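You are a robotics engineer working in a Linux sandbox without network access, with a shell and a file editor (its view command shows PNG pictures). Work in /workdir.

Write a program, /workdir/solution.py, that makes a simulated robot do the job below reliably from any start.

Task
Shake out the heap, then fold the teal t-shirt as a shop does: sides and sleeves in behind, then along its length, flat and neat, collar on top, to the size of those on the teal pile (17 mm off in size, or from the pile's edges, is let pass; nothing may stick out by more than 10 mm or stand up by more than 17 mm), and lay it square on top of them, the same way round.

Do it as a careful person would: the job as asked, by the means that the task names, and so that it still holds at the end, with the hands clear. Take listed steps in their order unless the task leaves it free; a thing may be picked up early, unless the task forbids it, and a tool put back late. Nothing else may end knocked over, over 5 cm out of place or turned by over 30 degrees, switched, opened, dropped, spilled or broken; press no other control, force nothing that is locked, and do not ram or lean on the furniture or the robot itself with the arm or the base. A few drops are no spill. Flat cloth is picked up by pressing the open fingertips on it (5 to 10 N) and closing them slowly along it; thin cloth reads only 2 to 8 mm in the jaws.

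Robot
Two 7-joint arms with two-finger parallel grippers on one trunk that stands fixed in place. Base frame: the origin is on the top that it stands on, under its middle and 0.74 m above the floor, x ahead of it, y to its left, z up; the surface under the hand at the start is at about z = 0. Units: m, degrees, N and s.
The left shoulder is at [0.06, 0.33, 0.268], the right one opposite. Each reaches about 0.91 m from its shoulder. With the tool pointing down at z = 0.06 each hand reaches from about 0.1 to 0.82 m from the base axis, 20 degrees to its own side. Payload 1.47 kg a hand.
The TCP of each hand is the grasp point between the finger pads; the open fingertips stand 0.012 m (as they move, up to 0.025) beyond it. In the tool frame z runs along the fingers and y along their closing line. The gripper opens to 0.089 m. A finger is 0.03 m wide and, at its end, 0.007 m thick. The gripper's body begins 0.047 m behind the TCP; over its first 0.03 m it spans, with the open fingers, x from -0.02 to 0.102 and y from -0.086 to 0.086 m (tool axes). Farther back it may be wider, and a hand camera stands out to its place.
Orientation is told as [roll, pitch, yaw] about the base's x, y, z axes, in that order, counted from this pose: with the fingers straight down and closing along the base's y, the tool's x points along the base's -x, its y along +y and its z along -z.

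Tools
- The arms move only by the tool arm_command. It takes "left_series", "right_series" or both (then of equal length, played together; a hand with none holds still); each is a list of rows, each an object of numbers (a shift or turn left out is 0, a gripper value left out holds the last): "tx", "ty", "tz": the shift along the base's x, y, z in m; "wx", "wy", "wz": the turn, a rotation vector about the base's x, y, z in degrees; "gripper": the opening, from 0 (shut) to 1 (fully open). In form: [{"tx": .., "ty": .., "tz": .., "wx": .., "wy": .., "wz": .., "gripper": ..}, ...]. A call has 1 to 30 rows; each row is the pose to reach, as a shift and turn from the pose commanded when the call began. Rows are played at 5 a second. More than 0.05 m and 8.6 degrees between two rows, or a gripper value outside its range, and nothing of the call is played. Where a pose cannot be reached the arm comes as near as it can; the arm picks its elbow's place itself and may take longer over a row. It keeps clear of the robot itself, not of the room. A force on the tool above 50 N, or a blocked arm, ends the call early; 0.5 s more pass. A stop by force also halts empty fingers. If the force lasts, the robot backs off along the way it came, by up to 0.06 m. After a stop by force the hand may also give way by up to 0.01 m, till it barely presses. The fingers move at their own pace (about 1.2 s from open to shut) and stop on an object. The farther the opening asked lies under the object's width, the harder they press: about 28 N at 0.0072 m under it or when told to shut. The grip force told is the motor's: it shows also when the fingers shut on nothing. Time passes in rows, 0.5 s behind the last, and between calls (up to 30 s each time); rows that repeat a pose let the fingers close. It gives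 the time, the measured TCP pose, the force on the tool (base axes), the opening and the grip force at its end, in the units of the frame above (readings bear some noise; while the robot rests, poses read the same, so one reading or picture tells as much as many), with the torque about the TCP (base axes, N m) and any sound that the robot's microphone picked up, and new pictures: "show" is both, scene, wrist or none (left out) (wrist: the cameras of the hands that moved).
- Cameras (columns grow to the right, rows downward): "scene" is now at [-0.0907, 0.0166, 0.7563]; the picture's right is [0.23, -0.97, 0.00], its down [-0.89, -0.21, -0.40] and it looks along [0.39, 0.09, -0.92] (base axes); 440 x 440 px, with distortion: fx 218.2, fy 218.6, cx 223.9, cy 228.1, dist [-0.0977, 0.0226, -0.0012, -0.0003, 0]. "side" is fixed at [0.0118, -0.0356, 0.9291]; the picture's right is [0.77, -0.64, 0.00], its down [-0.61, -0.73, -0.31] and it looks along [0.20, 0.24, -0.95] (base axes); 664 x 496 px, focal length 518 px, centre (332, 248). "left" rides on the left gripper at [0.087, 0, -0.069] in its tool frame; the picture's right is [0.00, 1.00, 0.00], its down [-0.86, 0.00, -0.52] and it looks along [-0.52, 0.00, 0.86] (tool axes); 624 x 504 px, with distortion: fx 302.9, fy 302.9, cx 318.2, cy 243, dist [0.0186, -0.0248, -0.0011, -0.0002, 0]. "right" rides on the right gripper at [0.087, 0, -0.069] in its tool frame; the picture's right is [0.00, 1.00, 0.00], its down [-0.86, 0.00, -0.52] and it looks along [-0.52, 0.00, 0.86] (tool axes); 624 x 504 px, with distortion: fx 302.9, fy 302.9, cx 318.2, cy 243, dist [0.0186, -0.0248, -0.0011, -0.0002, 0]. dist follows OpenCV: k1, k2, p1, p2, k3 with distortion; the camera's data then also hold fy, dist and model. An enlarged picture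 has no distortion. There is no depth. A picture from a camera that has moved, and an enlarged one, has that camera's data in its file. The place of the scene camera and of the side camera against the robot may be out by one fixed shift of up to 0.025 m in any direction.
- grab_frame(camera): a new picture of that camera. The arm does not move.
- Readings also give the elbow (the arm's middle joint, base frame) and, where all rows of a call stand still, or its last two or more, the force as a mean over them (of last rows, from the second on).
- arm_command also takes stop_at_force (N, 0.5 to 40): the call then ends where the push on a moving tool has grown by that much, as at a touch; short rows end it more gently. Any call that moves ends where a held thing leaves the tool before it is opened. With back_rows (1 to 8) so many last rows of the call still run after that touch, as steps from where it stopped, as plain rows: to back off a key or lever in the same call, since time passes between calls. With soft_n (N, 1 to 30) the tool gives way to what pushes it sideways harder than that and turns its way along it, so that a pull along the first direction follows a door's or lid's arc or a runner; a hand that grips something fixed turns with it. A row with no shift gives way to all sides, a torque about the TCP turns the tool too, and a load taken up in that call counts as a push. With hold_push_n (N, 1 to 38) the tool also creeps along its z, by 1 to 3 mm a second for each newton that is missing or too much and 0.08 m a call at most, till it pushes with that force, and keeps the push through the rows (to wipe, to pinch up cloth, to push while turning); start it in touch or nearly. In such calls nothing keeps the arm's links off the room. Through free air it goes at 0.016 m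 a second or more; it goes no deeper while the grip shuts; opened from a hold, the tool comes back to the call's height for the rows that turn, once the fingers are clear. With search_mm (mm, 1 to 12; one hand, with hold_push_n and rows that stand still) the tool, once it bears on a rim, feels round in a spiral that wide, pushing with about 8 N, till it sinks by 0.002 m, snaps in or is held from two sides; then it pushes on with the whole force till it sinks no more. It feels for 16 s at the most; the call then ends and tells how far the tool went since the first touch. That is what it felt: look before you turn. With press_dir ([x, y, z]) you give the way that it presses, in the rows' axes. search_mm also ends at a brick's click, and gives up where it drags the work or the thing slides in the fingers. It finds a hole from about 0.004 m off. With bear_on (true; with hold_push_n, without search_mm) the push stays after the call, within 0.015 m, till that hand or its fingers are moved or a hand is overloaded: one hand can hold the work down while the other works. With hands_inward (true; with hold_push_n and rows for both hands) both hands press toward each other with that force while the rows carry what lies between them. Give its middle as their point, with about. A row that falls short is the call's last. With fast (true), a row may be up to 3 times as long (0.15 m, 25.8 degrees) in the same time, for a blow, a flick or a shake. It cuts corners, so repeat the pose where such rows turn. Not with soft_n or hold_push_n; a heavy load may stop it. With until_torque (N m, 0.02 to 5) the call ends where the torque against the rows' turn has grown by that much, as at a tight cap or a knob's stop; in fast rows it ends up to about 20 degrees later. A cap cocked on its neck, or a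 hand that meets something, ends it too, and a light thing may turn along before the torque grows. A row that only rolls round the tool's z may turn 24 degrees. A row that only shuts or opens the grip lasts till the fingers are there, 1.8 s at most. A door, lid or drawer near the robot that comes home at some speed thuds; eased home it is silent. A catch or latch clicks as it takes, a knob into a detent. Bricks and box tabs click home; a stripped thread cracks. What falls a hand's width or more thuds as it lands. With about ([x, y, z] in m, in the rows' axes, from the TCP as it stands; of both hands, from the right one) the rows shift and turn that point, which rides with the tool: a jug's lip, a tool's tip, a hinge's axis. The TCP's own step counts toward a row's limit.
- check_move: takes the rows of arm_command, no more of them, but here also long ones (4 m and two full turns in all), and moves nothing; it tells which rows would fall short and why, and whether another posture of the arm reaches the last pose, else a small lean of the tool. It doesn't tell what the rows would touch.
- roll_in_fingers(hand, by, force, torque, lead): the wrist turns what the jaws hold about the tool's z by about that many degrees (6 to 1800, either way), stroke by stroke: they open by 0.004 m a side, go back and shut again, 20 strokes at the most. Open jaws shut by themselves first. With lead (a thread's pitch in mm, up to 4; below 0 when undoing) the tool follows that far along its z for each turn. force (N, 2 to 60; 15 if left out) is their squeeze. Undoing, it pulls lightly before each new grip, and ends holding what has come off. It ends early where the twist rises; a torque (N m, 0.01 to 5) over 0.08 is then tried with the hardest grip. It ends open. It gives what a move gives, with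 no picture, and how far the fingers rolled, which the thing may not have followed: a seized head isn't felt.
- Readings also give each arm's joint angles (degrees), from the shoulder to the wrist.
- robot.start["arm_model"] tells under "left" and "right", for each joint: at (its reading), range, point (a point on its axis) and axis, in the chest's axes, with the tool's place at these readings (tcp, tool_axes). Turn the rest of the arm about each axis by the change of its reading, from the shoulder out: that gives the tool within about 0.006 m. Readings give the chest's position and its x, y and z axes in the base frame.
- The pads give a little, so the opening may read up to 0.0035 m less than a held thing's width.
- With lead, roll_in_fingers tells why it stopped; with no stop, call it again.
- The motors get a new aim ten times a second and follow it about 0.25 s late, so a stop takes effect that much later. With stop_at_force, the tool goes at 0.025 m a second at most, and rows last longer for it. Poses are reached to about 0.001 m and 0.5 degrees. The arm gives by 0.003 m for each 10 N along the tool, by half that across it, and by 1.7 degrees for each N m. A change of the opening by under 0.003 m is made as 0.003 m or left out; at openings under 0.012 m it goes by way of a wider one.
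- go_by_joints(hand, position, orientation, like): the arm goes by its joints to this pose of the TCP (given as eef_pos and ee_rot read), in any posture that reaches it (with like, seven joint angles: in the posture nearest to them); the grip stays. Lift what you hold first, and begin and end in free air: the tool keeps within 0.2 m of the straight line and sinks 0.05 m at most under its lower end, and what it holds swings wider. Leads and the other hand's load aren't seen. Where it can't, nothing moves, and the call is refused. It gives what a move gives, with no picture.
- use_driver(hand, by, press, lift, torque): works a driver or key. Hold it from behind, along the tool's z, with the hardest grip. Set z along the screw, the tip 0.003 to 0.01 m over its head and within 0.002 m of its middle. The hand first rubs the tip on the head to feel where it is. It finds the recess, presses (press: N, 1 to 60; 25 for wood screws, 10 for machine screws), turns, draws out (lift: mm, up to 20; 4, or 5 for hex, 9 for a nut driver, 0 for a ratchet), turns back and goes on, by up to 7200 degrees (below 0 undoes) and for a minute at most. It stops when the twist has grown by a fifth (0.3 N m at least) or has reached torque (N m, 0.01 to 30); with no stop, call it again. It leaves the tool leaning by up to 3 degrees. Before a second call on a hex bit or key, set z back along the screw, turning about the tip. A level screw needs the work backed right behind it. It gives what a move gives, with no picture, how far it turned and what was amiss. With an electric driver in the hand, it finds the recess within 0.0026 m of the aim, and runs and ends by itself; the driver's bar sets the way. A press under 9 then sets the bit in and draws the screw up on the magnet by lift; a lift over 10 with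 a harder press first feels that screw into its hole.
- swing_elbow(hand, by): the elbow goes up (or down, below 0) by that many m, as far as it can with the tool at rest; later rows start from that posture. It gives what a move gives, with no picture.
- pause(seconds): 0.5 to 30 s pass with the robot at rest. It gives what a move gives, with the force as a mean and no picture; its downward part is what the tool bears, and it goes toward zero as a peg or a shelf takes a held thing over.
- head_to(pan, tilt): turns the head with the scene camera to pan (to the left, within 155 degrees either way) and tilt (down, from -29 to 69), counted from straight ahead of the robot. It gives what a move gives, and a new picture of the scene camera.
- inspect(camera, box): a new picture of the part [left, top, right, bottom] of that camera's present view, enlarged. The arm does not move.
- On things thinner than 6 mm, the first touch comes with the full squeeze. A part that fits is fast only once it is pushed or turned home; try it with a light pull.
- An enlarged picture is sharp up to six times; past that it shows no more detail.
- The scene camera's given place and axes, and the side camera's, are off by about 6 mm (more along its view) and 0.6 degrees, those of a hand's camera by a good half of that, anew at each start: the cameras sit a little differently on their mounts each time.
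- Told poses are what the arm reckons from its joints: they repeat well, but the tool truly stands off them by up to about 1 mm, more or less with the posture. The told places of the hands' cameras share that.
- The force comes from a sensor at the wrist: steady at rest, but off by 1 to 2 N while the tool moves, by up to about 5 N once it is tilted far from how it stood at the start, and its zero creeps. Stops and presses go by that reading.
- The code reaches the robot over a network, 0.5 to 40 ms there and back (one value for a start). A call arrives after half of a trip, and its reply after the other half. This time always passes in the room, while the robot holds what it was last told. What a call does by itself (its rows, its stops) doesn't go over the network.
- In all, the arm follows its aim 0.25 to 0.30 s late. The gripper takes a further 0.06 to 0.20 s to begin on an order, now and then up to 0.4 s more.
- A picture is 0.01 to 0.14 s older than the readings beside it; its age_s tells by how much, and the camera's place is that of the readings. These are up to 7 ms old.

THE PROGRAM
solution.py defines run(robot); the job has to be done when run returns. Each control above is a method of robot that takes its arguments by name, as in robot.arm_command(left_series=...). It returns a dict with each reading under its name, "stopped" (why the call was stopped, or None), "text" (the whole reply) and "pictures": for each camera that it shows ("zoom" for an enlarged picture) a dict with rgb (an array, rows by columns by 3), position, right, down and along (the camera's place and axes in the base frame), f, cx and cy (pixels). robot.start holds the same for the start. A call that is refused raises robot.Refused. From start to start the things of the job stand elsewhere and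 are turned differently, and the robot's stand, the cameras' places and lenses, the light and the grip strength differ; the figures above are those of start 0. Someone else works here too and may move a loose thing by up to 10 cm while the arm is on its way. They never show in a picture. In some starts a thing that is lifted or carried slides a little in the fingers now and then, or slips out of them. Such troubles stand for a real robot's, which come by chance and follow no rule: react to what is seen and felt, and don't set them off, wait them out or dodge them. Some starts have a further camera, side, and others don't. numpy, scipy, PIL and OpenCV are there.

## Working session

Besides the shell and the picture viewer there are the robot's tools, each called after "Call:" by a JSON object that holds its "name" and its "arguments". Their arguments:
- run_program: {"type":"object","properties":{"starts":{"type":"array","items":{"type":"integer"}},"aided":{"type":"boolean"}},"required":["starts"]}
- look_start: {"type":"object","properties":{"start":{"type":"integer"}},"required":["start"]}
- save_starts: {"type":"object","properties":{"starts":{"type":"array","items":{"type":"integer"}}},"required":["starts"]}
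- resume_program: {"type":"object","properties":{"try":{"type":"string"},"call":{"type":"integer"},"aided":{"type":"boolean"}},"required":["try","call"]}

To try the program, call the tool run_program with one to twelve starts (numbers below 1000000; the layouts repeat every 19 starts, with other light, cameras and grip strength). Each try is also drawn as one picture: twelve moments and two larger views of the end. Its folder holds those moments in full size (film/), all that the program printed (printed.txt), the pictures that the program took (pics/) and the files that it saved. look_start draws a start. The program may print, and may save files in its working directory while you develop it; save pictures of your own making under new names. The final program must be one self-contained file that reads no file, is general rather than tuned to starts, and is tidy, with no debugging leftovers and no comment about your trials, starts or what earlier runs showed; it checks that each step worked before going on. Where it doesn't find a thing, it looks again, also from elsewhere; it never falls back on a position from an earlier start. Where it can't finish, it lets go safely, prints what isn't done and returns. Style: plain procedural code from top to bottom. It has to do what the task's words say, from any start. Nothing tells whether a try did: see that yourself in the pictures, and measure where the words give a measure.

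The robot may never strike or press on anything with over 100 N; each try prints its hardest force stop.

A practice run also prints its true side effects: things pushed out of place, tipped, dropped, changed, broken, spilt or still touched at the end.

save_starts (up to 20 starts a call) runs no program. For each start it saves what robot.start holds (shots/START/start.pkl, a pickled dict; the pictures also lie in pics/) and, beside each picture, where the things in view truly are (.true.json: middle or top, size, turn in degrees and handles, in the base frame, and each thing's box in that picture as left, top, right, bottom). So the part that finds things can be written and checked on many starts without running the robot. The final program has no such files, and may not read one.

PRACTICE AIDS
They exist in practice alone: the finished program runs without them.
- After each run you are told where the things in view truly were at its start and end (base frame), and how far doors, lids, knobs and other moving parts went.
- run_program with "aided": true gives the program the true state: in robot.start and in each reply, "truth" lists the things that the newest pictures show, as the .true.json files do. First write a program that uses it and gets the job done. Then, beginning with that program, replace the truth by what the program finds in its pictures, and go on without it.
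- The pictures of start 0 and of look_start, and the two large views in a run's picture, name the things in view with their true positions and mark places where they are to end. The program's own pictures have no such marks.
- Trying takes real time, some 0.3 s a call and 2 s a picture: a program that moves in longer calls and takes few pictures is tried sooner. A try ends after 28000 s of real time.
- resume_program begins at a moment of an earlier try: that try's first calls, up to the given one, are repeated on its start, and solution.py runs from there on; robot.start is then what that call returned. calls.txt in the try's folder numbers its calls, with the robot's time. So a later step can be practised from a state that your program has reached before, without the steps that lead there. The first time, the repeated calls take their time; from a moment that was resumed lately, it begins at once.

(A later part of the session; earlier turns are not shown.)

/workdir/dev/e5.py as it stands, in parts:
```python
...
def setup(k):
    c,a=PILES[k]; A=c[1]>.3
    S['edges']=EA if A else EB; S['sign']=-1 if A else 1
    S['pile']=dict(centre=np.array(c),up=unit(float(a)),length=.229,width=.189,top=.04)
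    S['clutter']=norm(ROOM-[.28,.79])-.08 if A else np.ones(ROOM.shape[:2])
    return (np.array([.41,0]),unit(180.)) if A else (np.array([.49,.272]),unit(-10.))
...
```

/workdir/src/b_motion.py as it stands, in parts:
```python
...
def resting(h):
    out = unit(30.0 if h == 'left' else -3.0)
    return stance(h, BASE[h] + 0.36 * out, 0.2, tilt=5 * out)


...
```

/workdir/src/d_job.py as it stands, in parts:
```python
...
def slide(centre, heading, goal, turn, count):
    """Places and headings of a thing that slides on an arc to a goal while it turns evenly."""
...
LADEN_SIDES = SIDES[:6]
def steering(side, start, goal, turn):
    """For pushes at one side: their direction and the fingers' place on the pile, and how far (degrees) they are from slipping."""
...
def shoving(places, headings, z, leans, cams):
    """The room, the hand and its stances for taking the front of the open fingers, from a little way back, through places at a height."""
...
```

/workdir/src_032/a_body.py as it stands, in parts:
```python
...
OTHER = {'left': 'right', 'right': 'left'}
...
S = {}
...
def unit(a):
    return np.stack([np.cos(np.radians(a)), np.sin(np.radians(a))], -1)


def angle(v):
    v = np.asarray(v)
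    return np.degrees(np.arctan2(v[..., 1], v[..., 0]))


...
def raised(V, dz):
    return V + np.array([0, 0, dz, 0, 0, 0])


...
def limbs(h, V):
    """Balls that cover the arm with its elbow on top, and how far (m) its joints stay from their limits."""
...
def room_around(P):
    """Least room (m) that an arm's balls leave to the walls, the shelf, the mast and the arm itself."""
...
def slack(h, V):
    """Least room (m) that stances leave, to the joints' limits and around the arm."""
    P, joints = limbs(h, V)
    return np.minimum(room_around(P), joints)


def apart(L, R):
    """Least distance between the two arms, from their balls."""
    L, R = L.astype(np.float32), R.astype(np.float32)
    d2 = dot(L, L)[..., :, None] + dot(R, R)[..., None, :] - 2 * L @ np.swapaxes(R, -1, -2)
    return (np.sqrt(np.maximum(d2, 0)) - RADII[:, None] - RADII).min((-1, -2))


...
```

```bash
cd /workdir; cut -c1-240 runs/036_start43/log.txt | head -130; ls runs/036_start43 runs/036_start43/pics | head -80
```

```text
   mount left [ 0.6 -2.5 -0.7] 0.32
   mount right [ 1.7 -2.  -1.5] 0.38
   edge 0 0.73 0.3 0.016
   edge 180 0.07 -0.02 0.024
   edge -90 0.46 0.38 0.024
shirt [array([0.18, 0.07]), array([-0.  ,  0.54])] [np.False_, np.False_]
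      elbow left 14.3 [0.096 0.121 0.146] [0.155 0.14  0.127]
      elbow left 15.7 [0.007 0.024 0.042] [0.123 0.111 0.104]
    truth {'centre': [0.169, 0.057, 0.032], 'corners': [[0.052, 0.009, 0.008], [0.125, -0.041, 0.002], [0.269, 0.128, 0.004], [0.22, 0.158, 0.004]], 'top_z': 0.111, 'lies_open': 0.2, 'neck': [0.147, -0.027, 0.005]}
    truth pile [0.05, 0.512, 0.031] -90.0
   mount left [ 0.  -3.  -0.5] 0.71
clutter 45 [0.25 0.74] [0.3  0.81]
    truth {'centre': [0.169, 0.057, 0.032], 'corners': [[0.052, 0.009, 0.008], [0.125, -0.041, 0.002], [0.269, 0.128, 0.004], [0.22, 0.158, 0.004]], 'top_z': 0.111, 'lies_open': 0.2, 'neck': [0.147, -0.027, 0.005]}
    truth pile [0.05, 0.512, 0.031] -90.0
   mount left [-0.4 -3.  -0.4] 0.93
clutter 69 [0.19 0.72] [0.31 0.79]
pile {'centre': [0.048, 0.514], 'up': [1.0, 0.011], 'length': 0.223, 'width': 0.192, 'top': 0.04} 0.6
    truth {'centre': [0.169, 0.057, 0.032], 'corners': [[0.052, 0.009, 0.008], [0.125, -0.041, 0.002], [0.269, 0.128, 0.004], [0.22, 0.158, 0.004]], 'top_z': 0.111, 'lies_open': 0.2, 'neck': [0.147, -0.027, 0.005]}
    truth pile [0.05, 0.512, 0.031] -90.0
    truth {'centre': [0.169, 0.057, 0.032], 'corners': [[0.052, 0.009, 0.008], [0.125, -0.041, 0.002], [0.269, 0.128, 0.004], [0.22, 0.158, 0.004]], 'top_z': 0.111, 'lies_open': 0.2, 'neck': [0.147, -0.027, 0.005]}
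    truth pile [0.05, 0.512, 0.031] -90.0
relief pile median 0.034 p95 0.041 p99.5 0.064
gauged {'centre': [0.049, 0.511], 'up': [1.0, 0.01], 'length': 0.228, 'width': 0.196, 'top': 0.034} 0.6
work place [0.39 0.  ] -180 -0.096
== spread 22.8
    truth {'centre': [0.169, 0.057, 0.032], 'corners': [[0.052, 0.009, 0.008], [0.125, -0.041, 0.002], [0.269, 0.128, 0.004], [0.22, 0.158, 0.004]], 'top_z': 0.111, 'lies_open': 0.2, 'neck': [0.147, -0.027, 0.005]}
    truth pile [0.05, 0.512, 0.031] -90.0
   mount right [ 1.7 -2.  -1.5] 0.74
both ends: room -0.234 {'left': [0.07, 0.01, 0.0, 28.74, -35.07, -19.23], 'right': [0.25, 0.12, 0.0, 33.67, 0.0, 0.0]}
draw left [0.493 0.267] 0.025 3
      elbow left 30.7 [0.119 0.127 0.135] [0.093 0.088 0.085]
      elbow left 32.4 [0.    0.004 0.009] [0.207 0.201 0.194]
   press {'l': (6.1, 0.002)}
pinched t 44.1 | l [0.242, 0.114, 0.031] F3.7 gap 0.006 q[19, -8, 29, 163, 30, 28, 53]
    truth {'centre': [0.387, 0.198, 0.028], 'corners': [[0.256, 0.183, 0.011], [0.309, 0.069, 0.011], [0.512, 0.26, 0.045], [0.493, 0.3, 0.032]], 'top_z': 0.09, 'lies_open': 0.26, 'neck': [0.389, 0.124, 0.007]}
   mount right [ 1.6 -2.  -1.4] 1.0
   press {'r': (2.5, 0.002)}
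   press {'r': (5.9, 0.0004)}
pinched t 60.4 | r [0.322, 0.087, 0.028] F5.2 gap 0.004 q[41, 23, 16, 123, -11, 34, 19]
stretch 0.215 2.6
lettering 0.74
laid t 75.3 | l [0.281, 0.211, 0.034] F8.9 gap 0.004 q[5, -11, 24, 164, 8, 35, 99] | r [0.278, -0.214, 0.031] F1.8 gap 0.0036 q[24, -10, 4, 165, 1, 34, -62]
== lay_by_hem 77.6
    truth {'centre': [0.351, 0.041, 0.006], 'corners': [[0.258, -0.204, 0.005], [0.533, -0.109, 0.013], [0.528, 0.192, 0.002], [0.282, 0.242, 0.02]], 'top_z': 0.029, 'lies_open': 0.65, 'neck': [0.378, 0.024, 0.006]}
hem 0.298 [[0.533, 0.192], [0.537, -0.106]] area 0.092
hem room 0.025 {'left': [0.519, 0.172, 0.002, 90.769, 0.0, 0.0], 'right': [0.522, -0.086, 0.002, 90.769, 0.0, 0.0]}
   press {'l': (3.5, 0.002), 'r': (3.5, 0.002)}
   press {'l': (4.6, 0.0009), 'r': (4.3, 0.0009)}
pinched t 96.5 | l [0.519, 0.172, 0.027] F4.5 gap 0.0024 q[23, 22, -4, 125, 3, 33, 107] | r [0.523, -0.085, 0.028] F5.0 gap 0.0044 q[15, 28, 13, 116, -9, 36, -56]
laid t 105.1 | l [0.59, 0.137, 0.03] F0.7 gap 0.0024 q[22, 33, -2, 105, 2, 41, 108] | r [0.59, -0.137, 0.03] F0.5 gap 0.004 q[9, 33, 11, 105, -9, 41, -63]
== check_open 107.4
    truth {'centre': [0.382, -0.004, 0.005], 'corners': [[0.231, 0.152, 0.01], [0.233, -0.17, 0.013], [0.609, -0.154, 0.01], [0.611, 0.161, 0.005]], 'top_z': 0.033, 'lies_open': 0.9, 'neck': [0.186, -0.011, 0.002]}
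    truth pile [0.05, 0.512, 0.031] -90.0
   mount right [ 1.2 -2.  -1.3] 1.19
open -180 [0.6   0.001] width 0.32 lengths [0.41 0.4 ] 0.424 sleeves [ 0.186 -0.206] area 0.1357
neck 0.014
== fold_first_side 111.2
side [0.089 0.097] [0.069 0.068 0.067 0.061 0.064 0.081 0.071] other [0.16  0.164 0.198]
turn over: room 0.025 {'left': ([0.286, -0.183, 0.001, 1.826, 0.0, 0.0], [0.282, -0.03, 0.026, 1.826, 0.0, 0.0]), 'right': ([0.587, -0.152, 0.001, 1.826, 0.0, 0.0], [0.583, -0.032, 0.016, 1.826, 0.0, 0.0])}
   press {'l': (10.1, 0.001), 'r': (3.0, 0.001)}
   press {'l': (7.8, 0.0027), 'r': (5.1, -0.0012)}
   press {'l': (7.7, 0.0031), 'r': (6.8, -0.0022)}
pinched t 122.9 | l [0.288, -0.184, 0.032] F7.9 gap 0.0028 q[49, 34, 18, 105, -15, 42, 78] | r [0.589, -0.15, 0.027] F6.5 gap 0.0028 q[-2, 35, 23, 107, -20, 41, 30]
over t 126.1 | l [0.282, -0.046, 0.043] F0.6 gap 0.0024 q[39, 13, 19, 135, -8, 31, 68] | r [0.584, -0.049, 0.033] F1.0 gap 0.0028 q[8, 40, 23, 96, -20, 47, 39]
    truth {'centre': [0.384, 0.01, 0.006], 'corners': [[0.235, 0.148, 0.01], [0.196, -0.106, 0.007], [0.61, -0.104, 0.007], [0.615, 0.149, 0.002]], 'top_z': 0.031, 'lies_open': 0.74, 'neck': [0.189, -0.017, 0.002]}
side [0.089 0.097] [ 0.011  0.01   0.007  0.003 -0.001 -0.    -0.001] other [0.15  0.158 0.187]
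== fold_second_side 132.3
side [0.079 0.098] [0.071 0.07  0.07  0.068 0.108 0.089 0.062] other [0.1   0.096 0.096]
turn over: room 0.025 {'right': ([0.307, 0.193, 0.001, 1.826, 0.0, 0.0], [0.313, -0.018, 0.026, 1.826, 0.0, 0.0]), 'left': ([0.596, 0.144, 0.001, 1.826, 0.0, 0.0], [0.6, 0.021, 0.016, 1.826, 9.995, 0.319])}
   press {'r': (4.8, 0.001), 'l': (2.9, 0.001)}
   press {'r': (7.1, -0.0002), 'l': (6.3, -0.0013)}
pinched t 142.5 | r [0.308, 0.194, 0.028] F7.0 gap 0.0028 q[34, 42, 34, 99, -31, 47, 83] | l [0.597, 0.142, 0.027] F6.4 gap 0.0024 q[18, 34, 1, 104, -1, 40, 21]
over t 145.6 | r [0.313, -0.002, 0.043] F0.4 gap 0.0028 q[7, 13, 43, 140, -18, 31, 64] | l [0.61, 0.037, 0.035] F0.6 gap 0.0024 q[30, 38, -1, 99, -7, 34, 37]
    truth {'centre': [0.392, -0.008, 0.008], 'corners': [[0.219, 0.089, 0.008], [0.199, -0.097, 0.007], [0.613, -0.093, 0.006], [0.611, 0.095, 0.013]], 'top_z': 0.032, 'lies_open': 0.53, 'neck': [0.196, -0.007, 0.002]}
side [0.079 0.098] [ 0.015  0.012  0.008  0.003 -0.     0.003  0.008] other [0.088 0.092 0.09 ]
== fold_length 150.6
strip widths [0.184 0.186 0.186 0.184 0.188 0.194] middles [-0.005  0.001  0.003  0.004  0.001  0.   ] length 0.428 all 0.198 -1.5
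turn over: room 0.01 {'right': ([0.612, -0.072, 0.001, -89.674, -6.0, -0.034], [0.214, -0.074, 0.018, -89.674, 0.0, 0.0]), 'left': ([0.617, 0.08, 0.001, 90.326, -6.0, -0.034], [0.206, 0.078, 0.018, 90.326, 0.0, 0.0])}
   press {'r': (3.6, 0.001), 'l': (2.7, 0.001)}
   press {'r': (5.4, -0.0009), 'l': (5.6, -0.0014)}
pinched t 160.7 | r [0.611, -0.07, 0.029] F7.2 gap 0.004 q[12, 45, 16, 85, -11, 56, 120] | l [0.617, 0.078, 0.029] F8.5 gap 0.0032 q[26, 44, -3, 84, 6, 55, 109]
over t 165.7 | r [0.231, -0.073, 0.041] F1.4 gap 0.004 q[19, -8, 39, 161, 12, 25, 136] | l [0.224, 0.078, 0.041] F1.5 gap 0.0032 q[43, -8, 14, 163, 5, 24, 143]
== fetch_pile 168.1
      elbow left 171.3 [0.091 0.11  0.127] [0.204 0.213 0.212]
      elbow left 173.6 [0.001 0.013 0.025] [0.197 0.202 0.201]
    truth {'centre': [0.308, -0.007, 0.013], 'corners': [[0.19, 0.076, 0.012], [0.203, -0.087, 0.018], [0.402, -0.101, 0.02], [0.396, 0.087, 0.017]], 'top_z': 0.04, 'lies_open': 0.27, 'neck': [0.209, -0.007, 0.002]}
    truth pile [0.05, 0.512, 0.031] -90.0
packet 0.222 0.199 fill 0.867 -179.7
      elbow left 178.6 [0.104 0.119 0.132] [0.146 0.129 0.115]
      elbow left 180.8 [0.007 0.017 0.029] [0.105 0.094 0.088]
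    truth {'centre': [0.308, -0.007, 0.013], 'corners': [[0.19, 0.076, 0.012], [0.203, -0.087, 0.018], [0.402, -0.101, 0.02], [0.396, 0.087, 0.017]], 'top_z': 0.04, 'lies_open': 0.27, 'neck': [0.209, -0.007, 0.002]}
    truth pile [0.05, 0.512, 0.031] -90.0
pile {'centre': [0.048, 0.51], 'up': [1.0, 0.01], 'length': 0.228, 'width': 0.192, 'top': 0.034} 0.6
    truth {'centre': [0.308, -0.007, 0.013], 'corners': [[0.19, 0.076, 0.012], [0.203, -0.087, 0.018], [0.402, -0.101, 0.02], [0.396, 0.087, 0.017]], 'top_z': 0.04, 'lies_open': 0.27, 'neck': [0.209, -0.007, 0.002]}
    truth pile [0.05, 0.512, 0.031] -90.0
    truth {'centre': [0.308, -0.007, 0.013], 'corners': [[0.19, 0.076, 0.012], [0.203, -0.087, 0.018], [0.402, -0.101, 0.02], [0.396, 0.087, 0.017]], 'top_z': 0.04, 'lies_open': 0.27, 'neck': [0.209, -0.007, 0.002]}
    truth pile [0.05, 0.512, 0.031] -90.0
relief pile median 0.034 p95 0.041 p99.5 0.072
gauged {'centre': [0.049, 0.51], 'up': [1.0, 0.011], 'length': 0.228, 'width': 0.192, 'top': 0.034} 0.6
== carry 186.6
carry -0.267 {'left': ([0.395, 0.061, 0.001, 90.326, 0.0, 0.0], [-0.057, 0.577, 0.066, 90.633, 24.998, 0.276]), 'right': ([0.396, -0.071, 0.001, 90.326, -0.142, 25.0], [-0.056, 0.439, 0.066, 90.633, 24.722, 25.275])}
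      elbow left 192.2 [0.101 0.11  0.119] [0.006 0.006 0.006]
      elbow left 193.4 [0.04  0.057 0.069] [0.006 0.006 0.006]
   press {'l': (12.1, 0.001), 'r': (7.7, 0.001)}
   press {'l': (6.1, 0.0041), 'r': (7.9, 0.0017)}
pinched t 197.5 | l [0.399, 0.059, 0.034] F9.6 gap 0.0064 q[-95, -19, 135, 135, 26, 32, 109] | r [0.398, -0.066, 0.035] F10.6 gap 0.0068 q[42, 11, -7, 142, 64, 24, -115]
      elbow left 200.0 [0.132 0.152 0.171] [0.012 0.012 0.012]
      elbow left 201.2 [0.078 0.096 0.113] [0.012 0.012 0.012]
      elbow left 203.5 [0.177 0.202 0.23 ] [0.012 0.012 0.012]
      elbow left 204.7 [0.087 0.11  0.136] [0.012 0.012 0.012]
      elbow left 206.1 [0.232 0.258 0.282] [0.012 0.012 0.012]
      elbow left 207.3 [0.119 0.144 0.169] [0.012 0.012 0.012]
      elbow left 209.2 [0.33  0.341 0.35 ] [0.012 0.012 0.012]
      elbow left 210.3 [0.239 0.251 0.26 ] [0.012 0.012 0.012]
      tight 210.3 [array([ 0.012, -0.03 ]), array([ 0.012, -0.03 ])]
!! Halt the way is not free
      tight 210.3 [array([ 0.012, -0.002]), array([ 0.012, -0.002])]
      elbow right 221.2 [0.037 0.048] [0.02  0.016]
      elbow right 223.1 [0.    0.006] [0.057 0.051]
== fetch_pile 224.7
    truth {'centre': [0.207, 0.462, 0.039], 'corners': [[0.14, 0.388, 0.034], [0.258, 0.377, 0.02], [0.258, 0.556, 0.024], [0.18, 0.571, 0.002]], 'top_z': 0.104, 'lies_open': 0.17, 'neck': [0.209, 0.454, 0.002]}
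      elbow left 230.7 [0.326 0.353 0.384] [0.179 0.174 0.15 ]
      elbow left 232.3 [0.07  0.098 0.133] [0.179 0.174 0.15 ]
      elbow left 233.5 [0.185 0.225 0.261] [0.132 0.12  0.115]
      elbow left 234.8 [0.056 0.092 0.127] [0.132 0.12  0.115]
      elbow left 235.8 [0.193 0.25  0.309] [0.115 0.091 0.076]
      elbow left 236.9 [0.118 0.174 0.233] [0.115 0.091 0.076]
      elbow left 237.9 [0.302 0.352] [0.076 0.074]
      elbow left 238.8 [0.27  0.321] [0.076 0.074]
    truth {'centre': [0.207, 0.462, 0.039], 'corners': [[0.14, 0.388, 0.034], [0.258, 0.377, 0.02], [0.258, 0.556, 0.024], [0.18, 0.571, 0.002]], 'top_z': 0.104, 'lies_open': 0.17, 'neck': [0.209, 0.454, 0.002]}
runs/036_start43:
calls.txt
film
film.png
log.txt
m01_search.png
m02_search.png
m03_rpile.png
m04_heap.png
m05_dragged.png
m06_hang.png
m07_first.png
m08_open.png
m09_side.png
m10_side.png
m11_packet.png
m12_search.png
m13_rpile.png
m14_packet.png
m15_packet.png
m16_heap.png
m17_heap.png
m18_hang.png
pics
printed.txt
solution.py

runs/036_start43/pics:
000_left.json
000_left.png
000_right.json
000_right.png
000_scene.json
000_scene.png
000_side.json
000_side.png
001_scene.json
001_scene.png
002_scene.json
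002_scene.png
010_left.json
010_left.png
013_left.json
013_left.png
015_left.json
015_left.png
017_left.json
017_left.png
020_right.json
020_right.png
032_right.json
032_right.png
046_scene.json
046_scene.png
047_zoom.json
047_zoom.png
053_left.json
053_left.png
066_right.json
066_right.png
077_left.json
077_left.png
087_left.json
087_left.png
100_right.json
100_right.png
104_left.json
104_left.png
107_left.json
107_left.png
109_left.json
109_left.png
133_left.json
133_left.png
144_left.json
144_left.png
146_left.json
146_left.png
180_left.json
180_left.png
```

```bash
cd /workdir; cat > dev/e9.py <<'EOF'
import sys; sys.argv=sys.argv[:1]+sys.argv[1:]
exec(open('/workdir/dev/e5.py').read().split("if __name__")[0])
def parts(h,V):
    P,j=limbs(h,V); return np.round([room_around(P).min(),j.min(),apart(P,limbs(OTHER[h],resting(OTHER[h]))[0]).min()],3)
for k,goal,turn in ((5,(.444,.297),-40),(11,(.458,.228),-10),(18,(.419,.307),0),(3,(.469,.208),-50),(13,(.397,.355),-30),(0,(.429,.345),0)):
    fold,e=setup(k); c,a=S['pile']['centre'],angle(S['pile']['up']); goal=np.array(goal)
    start=(goal,a+turn)
    centres,headings=slide(*start,c,-turn,9)
    for side in LADEN_SIDES:
        n,spot,margin=steering(side,start,c,-turn)
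        if margin>-6:
            pl=centres+spot[0]*unit(headings)+spot[1]*unit(headings+90)
            for leans in ((10.,),(6.,),(0.,),(14.,)):
                room,h,V=shoving(pl,headings+angle(n),0.003,leans,(180.,))
                print(k,side,round(float(margin)),leans,h,round(room,3),V[-1].round(3),'low',parts(h,V),'high',parts(h,raised(V[[0,-1]],.11)), slack(h,V).round(3)[[0,-2,-1]])
EOF
python3 dev/e9.py
```

```text
5 (1, 0) 11 (10.0,) left -0.006 [  0.186   0.509  -0.009   0.001 -10.     -0.   ] low [ 0.057 -0.006  0.413] high [0.057 0.016 0.377] [ 0.057  0.009 -0.006]
5 (1, 0) 11 (6.0,) left -0.015 [ 0.181  0.509 -0.009  0.001 -6.    -0.   ] low [ 0.061 -0.015  0.42 ] high [0.061 0.008 0.362] [ 0.061 -0.    -0.015]
5 (1, 0) 11 (0.0,) left -0.026 [ 0.174  0.509 -0.01   0.001 -0.    -0.   ] low [ 0.06  -0.026  0.43 ] high [ 0.052 -0.002  0.338] [ 0.06  -0.013 -0.026]
5 (1, 0) 11 (14.0,) left 0.003 [  0.185   0.509  -0.009   0.001 -14.     -0.   ] low [0.053 0.003 0.407] high [0.053 0.023 0.393] [0.053 0.019 0.003]
5 (1, -1) -2 (10.0,) right -0.054 [  0.146   0.435  -0.009 -44.999  -7.071   7.071] low [-0.007 -0.029 -0.054] high [-0.006 -0.036 -0.014] [ 0.047 -0.016 -0.029]
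5 (1, -1) -2 (6.0,) right -0.062 [  0.143   0.438  -0.009 -44.999  -4.243   4.243] low [-0.012 -0.04  -0.062] high [-0.011 -0.047 -0.017] [ 0.04  -0.027 -0.04 ]
5 (1, -1) -2 (0.0,) right -0.07 [  0.138   0.443  -0.01  -44.999  -0.      0.   ] low [-0.019 -0.056 -0.07 ] high [-0.018 -0.064 -0.028] [ 0.032 -0.044 -0.056]
5 (1, -1) -2 (14.0,) right -0.044 [  0.145   0.436  -0.009 -44.999  -9.9     9.899] low [-0.003 -0.02  -0.044] high [-0.001 -0.025 -0.011] [ 0.054 -0.006 -0.02 ]
11 (1, 0) 12 (10.0,) left -0.022 [  0.218   0.452  -0.009 -26.999  -8.91    4.54 ] low [ 0.037 -0.022  0.36 ] high [0.037 0.002 0.365] [ 0.037 -0.003 -0.022]
11 (1, 0) 12 (6.0,) left -0.029 [  0.215   0.454  -0.009 -26.999  -5.346   2.724] low [ 0.041 -0.029  0.366] high [ 0.041 -0.004  0.367] [ 0.041 -0.013 -0.029]
11 (1, 0) 12 (0.0,) left -0.037 [  0.207   0.457  -0.01  -26.999  -0.      0.   ] low [ 0.049 -0.037  0.375] high [ 0.049 -0.011  0.369] [ 0.049 -0.025 -0.037]
11 (1, 0) 12 (14.0,) left -0.014 [  0.217   0.452  -0.009 -26.999 -12.474   6.356] low [ 0.033 -0.014  0.355] high [0.033 0.009 0.364] [ 0.033  0.006 -0.014]
11 (1, -1) -2 (10.0,) right -0.056 [  0.152   0.408  -0.009 -71.999  -3.09    9.511] low [-0.007  0.005 -0.056] high [-0.005 -0.001 -0.02 ] [ 0.061  0.015 -0.007]
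11 (1, -1) -2 (6.0,) right -0.063 [  0.15    0.412  -0.009 -71.999  -1.854   5.706] low [-0.01  -0.01  -0.063] high [-0.009 -0.017 -0.022] [ 0.053  0.011 -0.01 ]
11 (1, -1) -2 (0.0,) right -0.069 [  0.148   0.42   -0.01  -71.999  -0.      0.   ] low [-0.014 -0.034 -0.069] high [-0.013 -0.042 -0.025] [ 0.043 -0.006 -0.034]
11 (1, -1) -2 (14.0,) right -0.048 [  0.151   0.409  -0.009 -71.999  -4.326  13.315] low [-0.004  0.014 -0.048] high [ 0.001  0.012 -0.019] [ 0.061  0.018 -0.004]
18 (1, 0) 12 (10.0,) left -0.013 [  0.237   0.446  -0.009 -27.999  -8.83    4.695] low [ 0.054 -0.013  0.444] high [0.054 0.009 0.424] [ 0.054  0.003 -0.013]
18 (1, 0) 12 (6.0,) left -0.021 [  0.233   0.448  -0.009 -27.999  -5.298   2.817] low [ 0.058 -0.021  0.448] high [0.058 0.003 0.41 ] [ 0.058 -0.006 -0.021]
18 (1, 0) 12 (0.0,) left -0.03 [  0.226   0.452  -0.01  -27.999  -0.      0.   ] low [ 0.06  -0.03   0.455] high [ 0.066 -0.006  0.389] [ 0.06  -0.018 -0.03 ]
18 (1, 0) 12 (14.0,) left -0.005 [  0.235   0.446  -0.009 -27.999 -12.361   6.572] low [ 0.049 -0.005  0.44 ] high [0.049 0.016 0.436] [ 0.049  0.013 -0.005]
18 (1, -1) -2 (10.0,) right -0.04 [  0.171   0.406  -0.009 -72.999  -2.924   9.563] low [-0.     0.004 -0.04 ] high [ 0.002 -0.002 -0.008] [ 0.061  0.017 -0.   ]
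18 (1, -1) -2 (6.0,) right -0.046 [  0.169   0.41   -0.009 -72.999  -1.754   5.738] low [-0.003 -0.011 -0.046] high [-0.002 -0.018 -0.009] [ 0.054  0.009 -0.011]
18 (1, -1) -2 (0.0,) right -0.053 [  0.167   0.418  -0.01  -72.999  -0.      0.   ] low [-0.007 -0.035 -0.053] high [-0.006 -0.043 -0.009] [ 0.046 -0.014 -0.035]
18 (1, -1) -2 (14.0,) right -0.033 [  0.17    0.407  -0.009 -72.999  -4.093  13.388] low [ 0.003  0.014 -0.033] high [ 0.007  0.012 -0.007] [0.061 0.021 0.003]
3 (1, 0) 12 (10.0,) left 0.005 [ 0.23   0.491 -0.009 -4.999 -9.962  0.871] low [0.062 0.005 0.301] high [0.082 0.026 0.305] [0.062 0.025 0.005]
3 (1, 0) 12 (6.0,) left -0.004 [ 0.226  0.491 -0.009 -4.999 -5.977  0.523] low [ 0.061 -0.004  0.31 ] high [0.085 0.017 0.306] [ 0.061  0.015 -0.004]
3 (1, 0) 12 (0.0,) left -0.017 [ 0.218  0.492 -0.01  -4.999 -0.     0.   ] low [ 0.06  -0.017  0.324] high [0.09  0.005 0.307] [ 0.06   0.    -0.017]
3 (1, 0) 12 (14.0,) left 0.015 [  0.229   0.491  -0.009  -4.999 -13.947   1.22 ] low [0.061 0.015 0.293] high [0.079 0.034 0.299] [0.061 0.035 0.015]
3 (1, -1) -3 (10.0,) right -0.023 [  0.184   0.417  -0.009 -49.999  -6.428   7.66 ] low [ 0.008 -0.016 -0.022] high [ 0.009 -0.023  0.01 ] [ 0.036  0.002 -0.016]
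3 (1, -1) -3 (6.0,) right -0.034 [  0.181   0.42   -0.009 -49.999  -3.857   4.596] low [ 0.003 -0.027 -0.031] high [ 0.004 -0.034  0.004] [ 0.028 -0.01  -0.027]
3 (1, -1) -3 (0.0,) right -0.052 [  0.176   0.426  -0.01  -49.999  -0.      0.   ] low [-0.004 -0.044 -0.043] high [-0.003 -0.052 -0.001] [ 0.02  -0.028 -0.044]
3 (1, -1) -3 (14.0,) right -0.012 [  0.183   0.418  -0.009 -49.999  -8.999  10.724] low [ 0.013 -0.006 -0.012] high [ 0.014 -0.012  0.015] [ 0.035  0.012 -0.006]
13 (1, -1) 12 (10.0,) left -0.001 [  0.218   0.504  -0.009 -28.999  -8.746   4.848] low [ 0.062 -0.001  0.431] high [0.107 0.017 0.398] [ 0.062  0.009 -0.001]
13 (1, -1) 12 (6.0,) left -0.007 [  0.214   0.506  -0.009 -28.999  -5.248   2.909] low [ 0.061 -0.007  0.444] high [0.104 0.013 0.388] [ 0.061  0.003 -0.007]
13 (1, -1) 12 (0.0,) left -0.012 [  0.207   0.51   -0.01  -28.999  -0.      0.   ] low [ 0.06  -0.012  0.453] high [0.089 0.009 0.373] [ 0.048 -0.005 -0.012]
13 (1, -1) 12 (14.0,) left 0.005 [  0.217   0.505  -0.009 -28.999 -12.245   6.787] low [0.061 0.005 0.419] high [0.108 0.022 0.41 ] [0.061 0.016 0.005]
0 (1, 0) 1 (10.0,) left 0.012 [  0.257   0.474  -0.009 -14.999  -9.659   2.588] low [0.023 0.012 0.48 ] high [0.023 0.031 0.432] [0.023 0.026 0.012]
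0 (1, 0) 1 (6.0,) left 0.003 [  0.253   0.476  -0.009 -14.999  -5.796   1.553] low [0.028 0.003 0.48 ] high [0.028 0.022 0.421] [0.028 0.016 0.003]
0 (1, 0) 1 (0.0,) left -0.009 [  0.245   0.478  -0.01  -14.999  -0.      0.   ] low [ 0.037 -0.009  0.48 ] high [0.037 0.011 0.402] [ 0.037  0.002 -0.009]
0 (1, 0) 1 (14.0,) left 0.018 [  0.256   0.475  -0.009 -14.999 -13.523   3.623] low [0.018 0.021 0.48 ] high [0.018 0.039 0.444] [0.018 0.036 0.021]
0 (1, -1) 8 (10.0,) left -0.043 [  0.207   0.439  -0.009 -59.999  -5.      8.66 ] low [ 0.057 -0.043  0.425] high [ 0.059 -0.018  0.409] [ 0.062 -0.026 -0.043]
0 (1, -1) 8 (6.0,) left -0.045 [  0.204   0.443  -0.009 -59.999  -3.      5.196] low [ 0.057 -0.045  0.437] high [ 0.06  -0.018  0.391] [ 0.061 -0.03  -0.045]
0 (1, -1) 8 (0.0,) left -0.044 [  0.2     0.45   -0.01  -59.999  -0.      0.   ] low [ 0.06  -0.044  0.438] high [ 0.062 -0.016  0.367] [ 0.055 -0.033 -0.044]
0 (1, -1) 8 (14.0,) right -0.032 [  0.206   0.44   -0.009 -59.999  -7.     12.124] low [ 0.017 -0.026  0.001] high [ 0.018 -0.032  0.025] [ 0.024 -0.012 -0.026]
```

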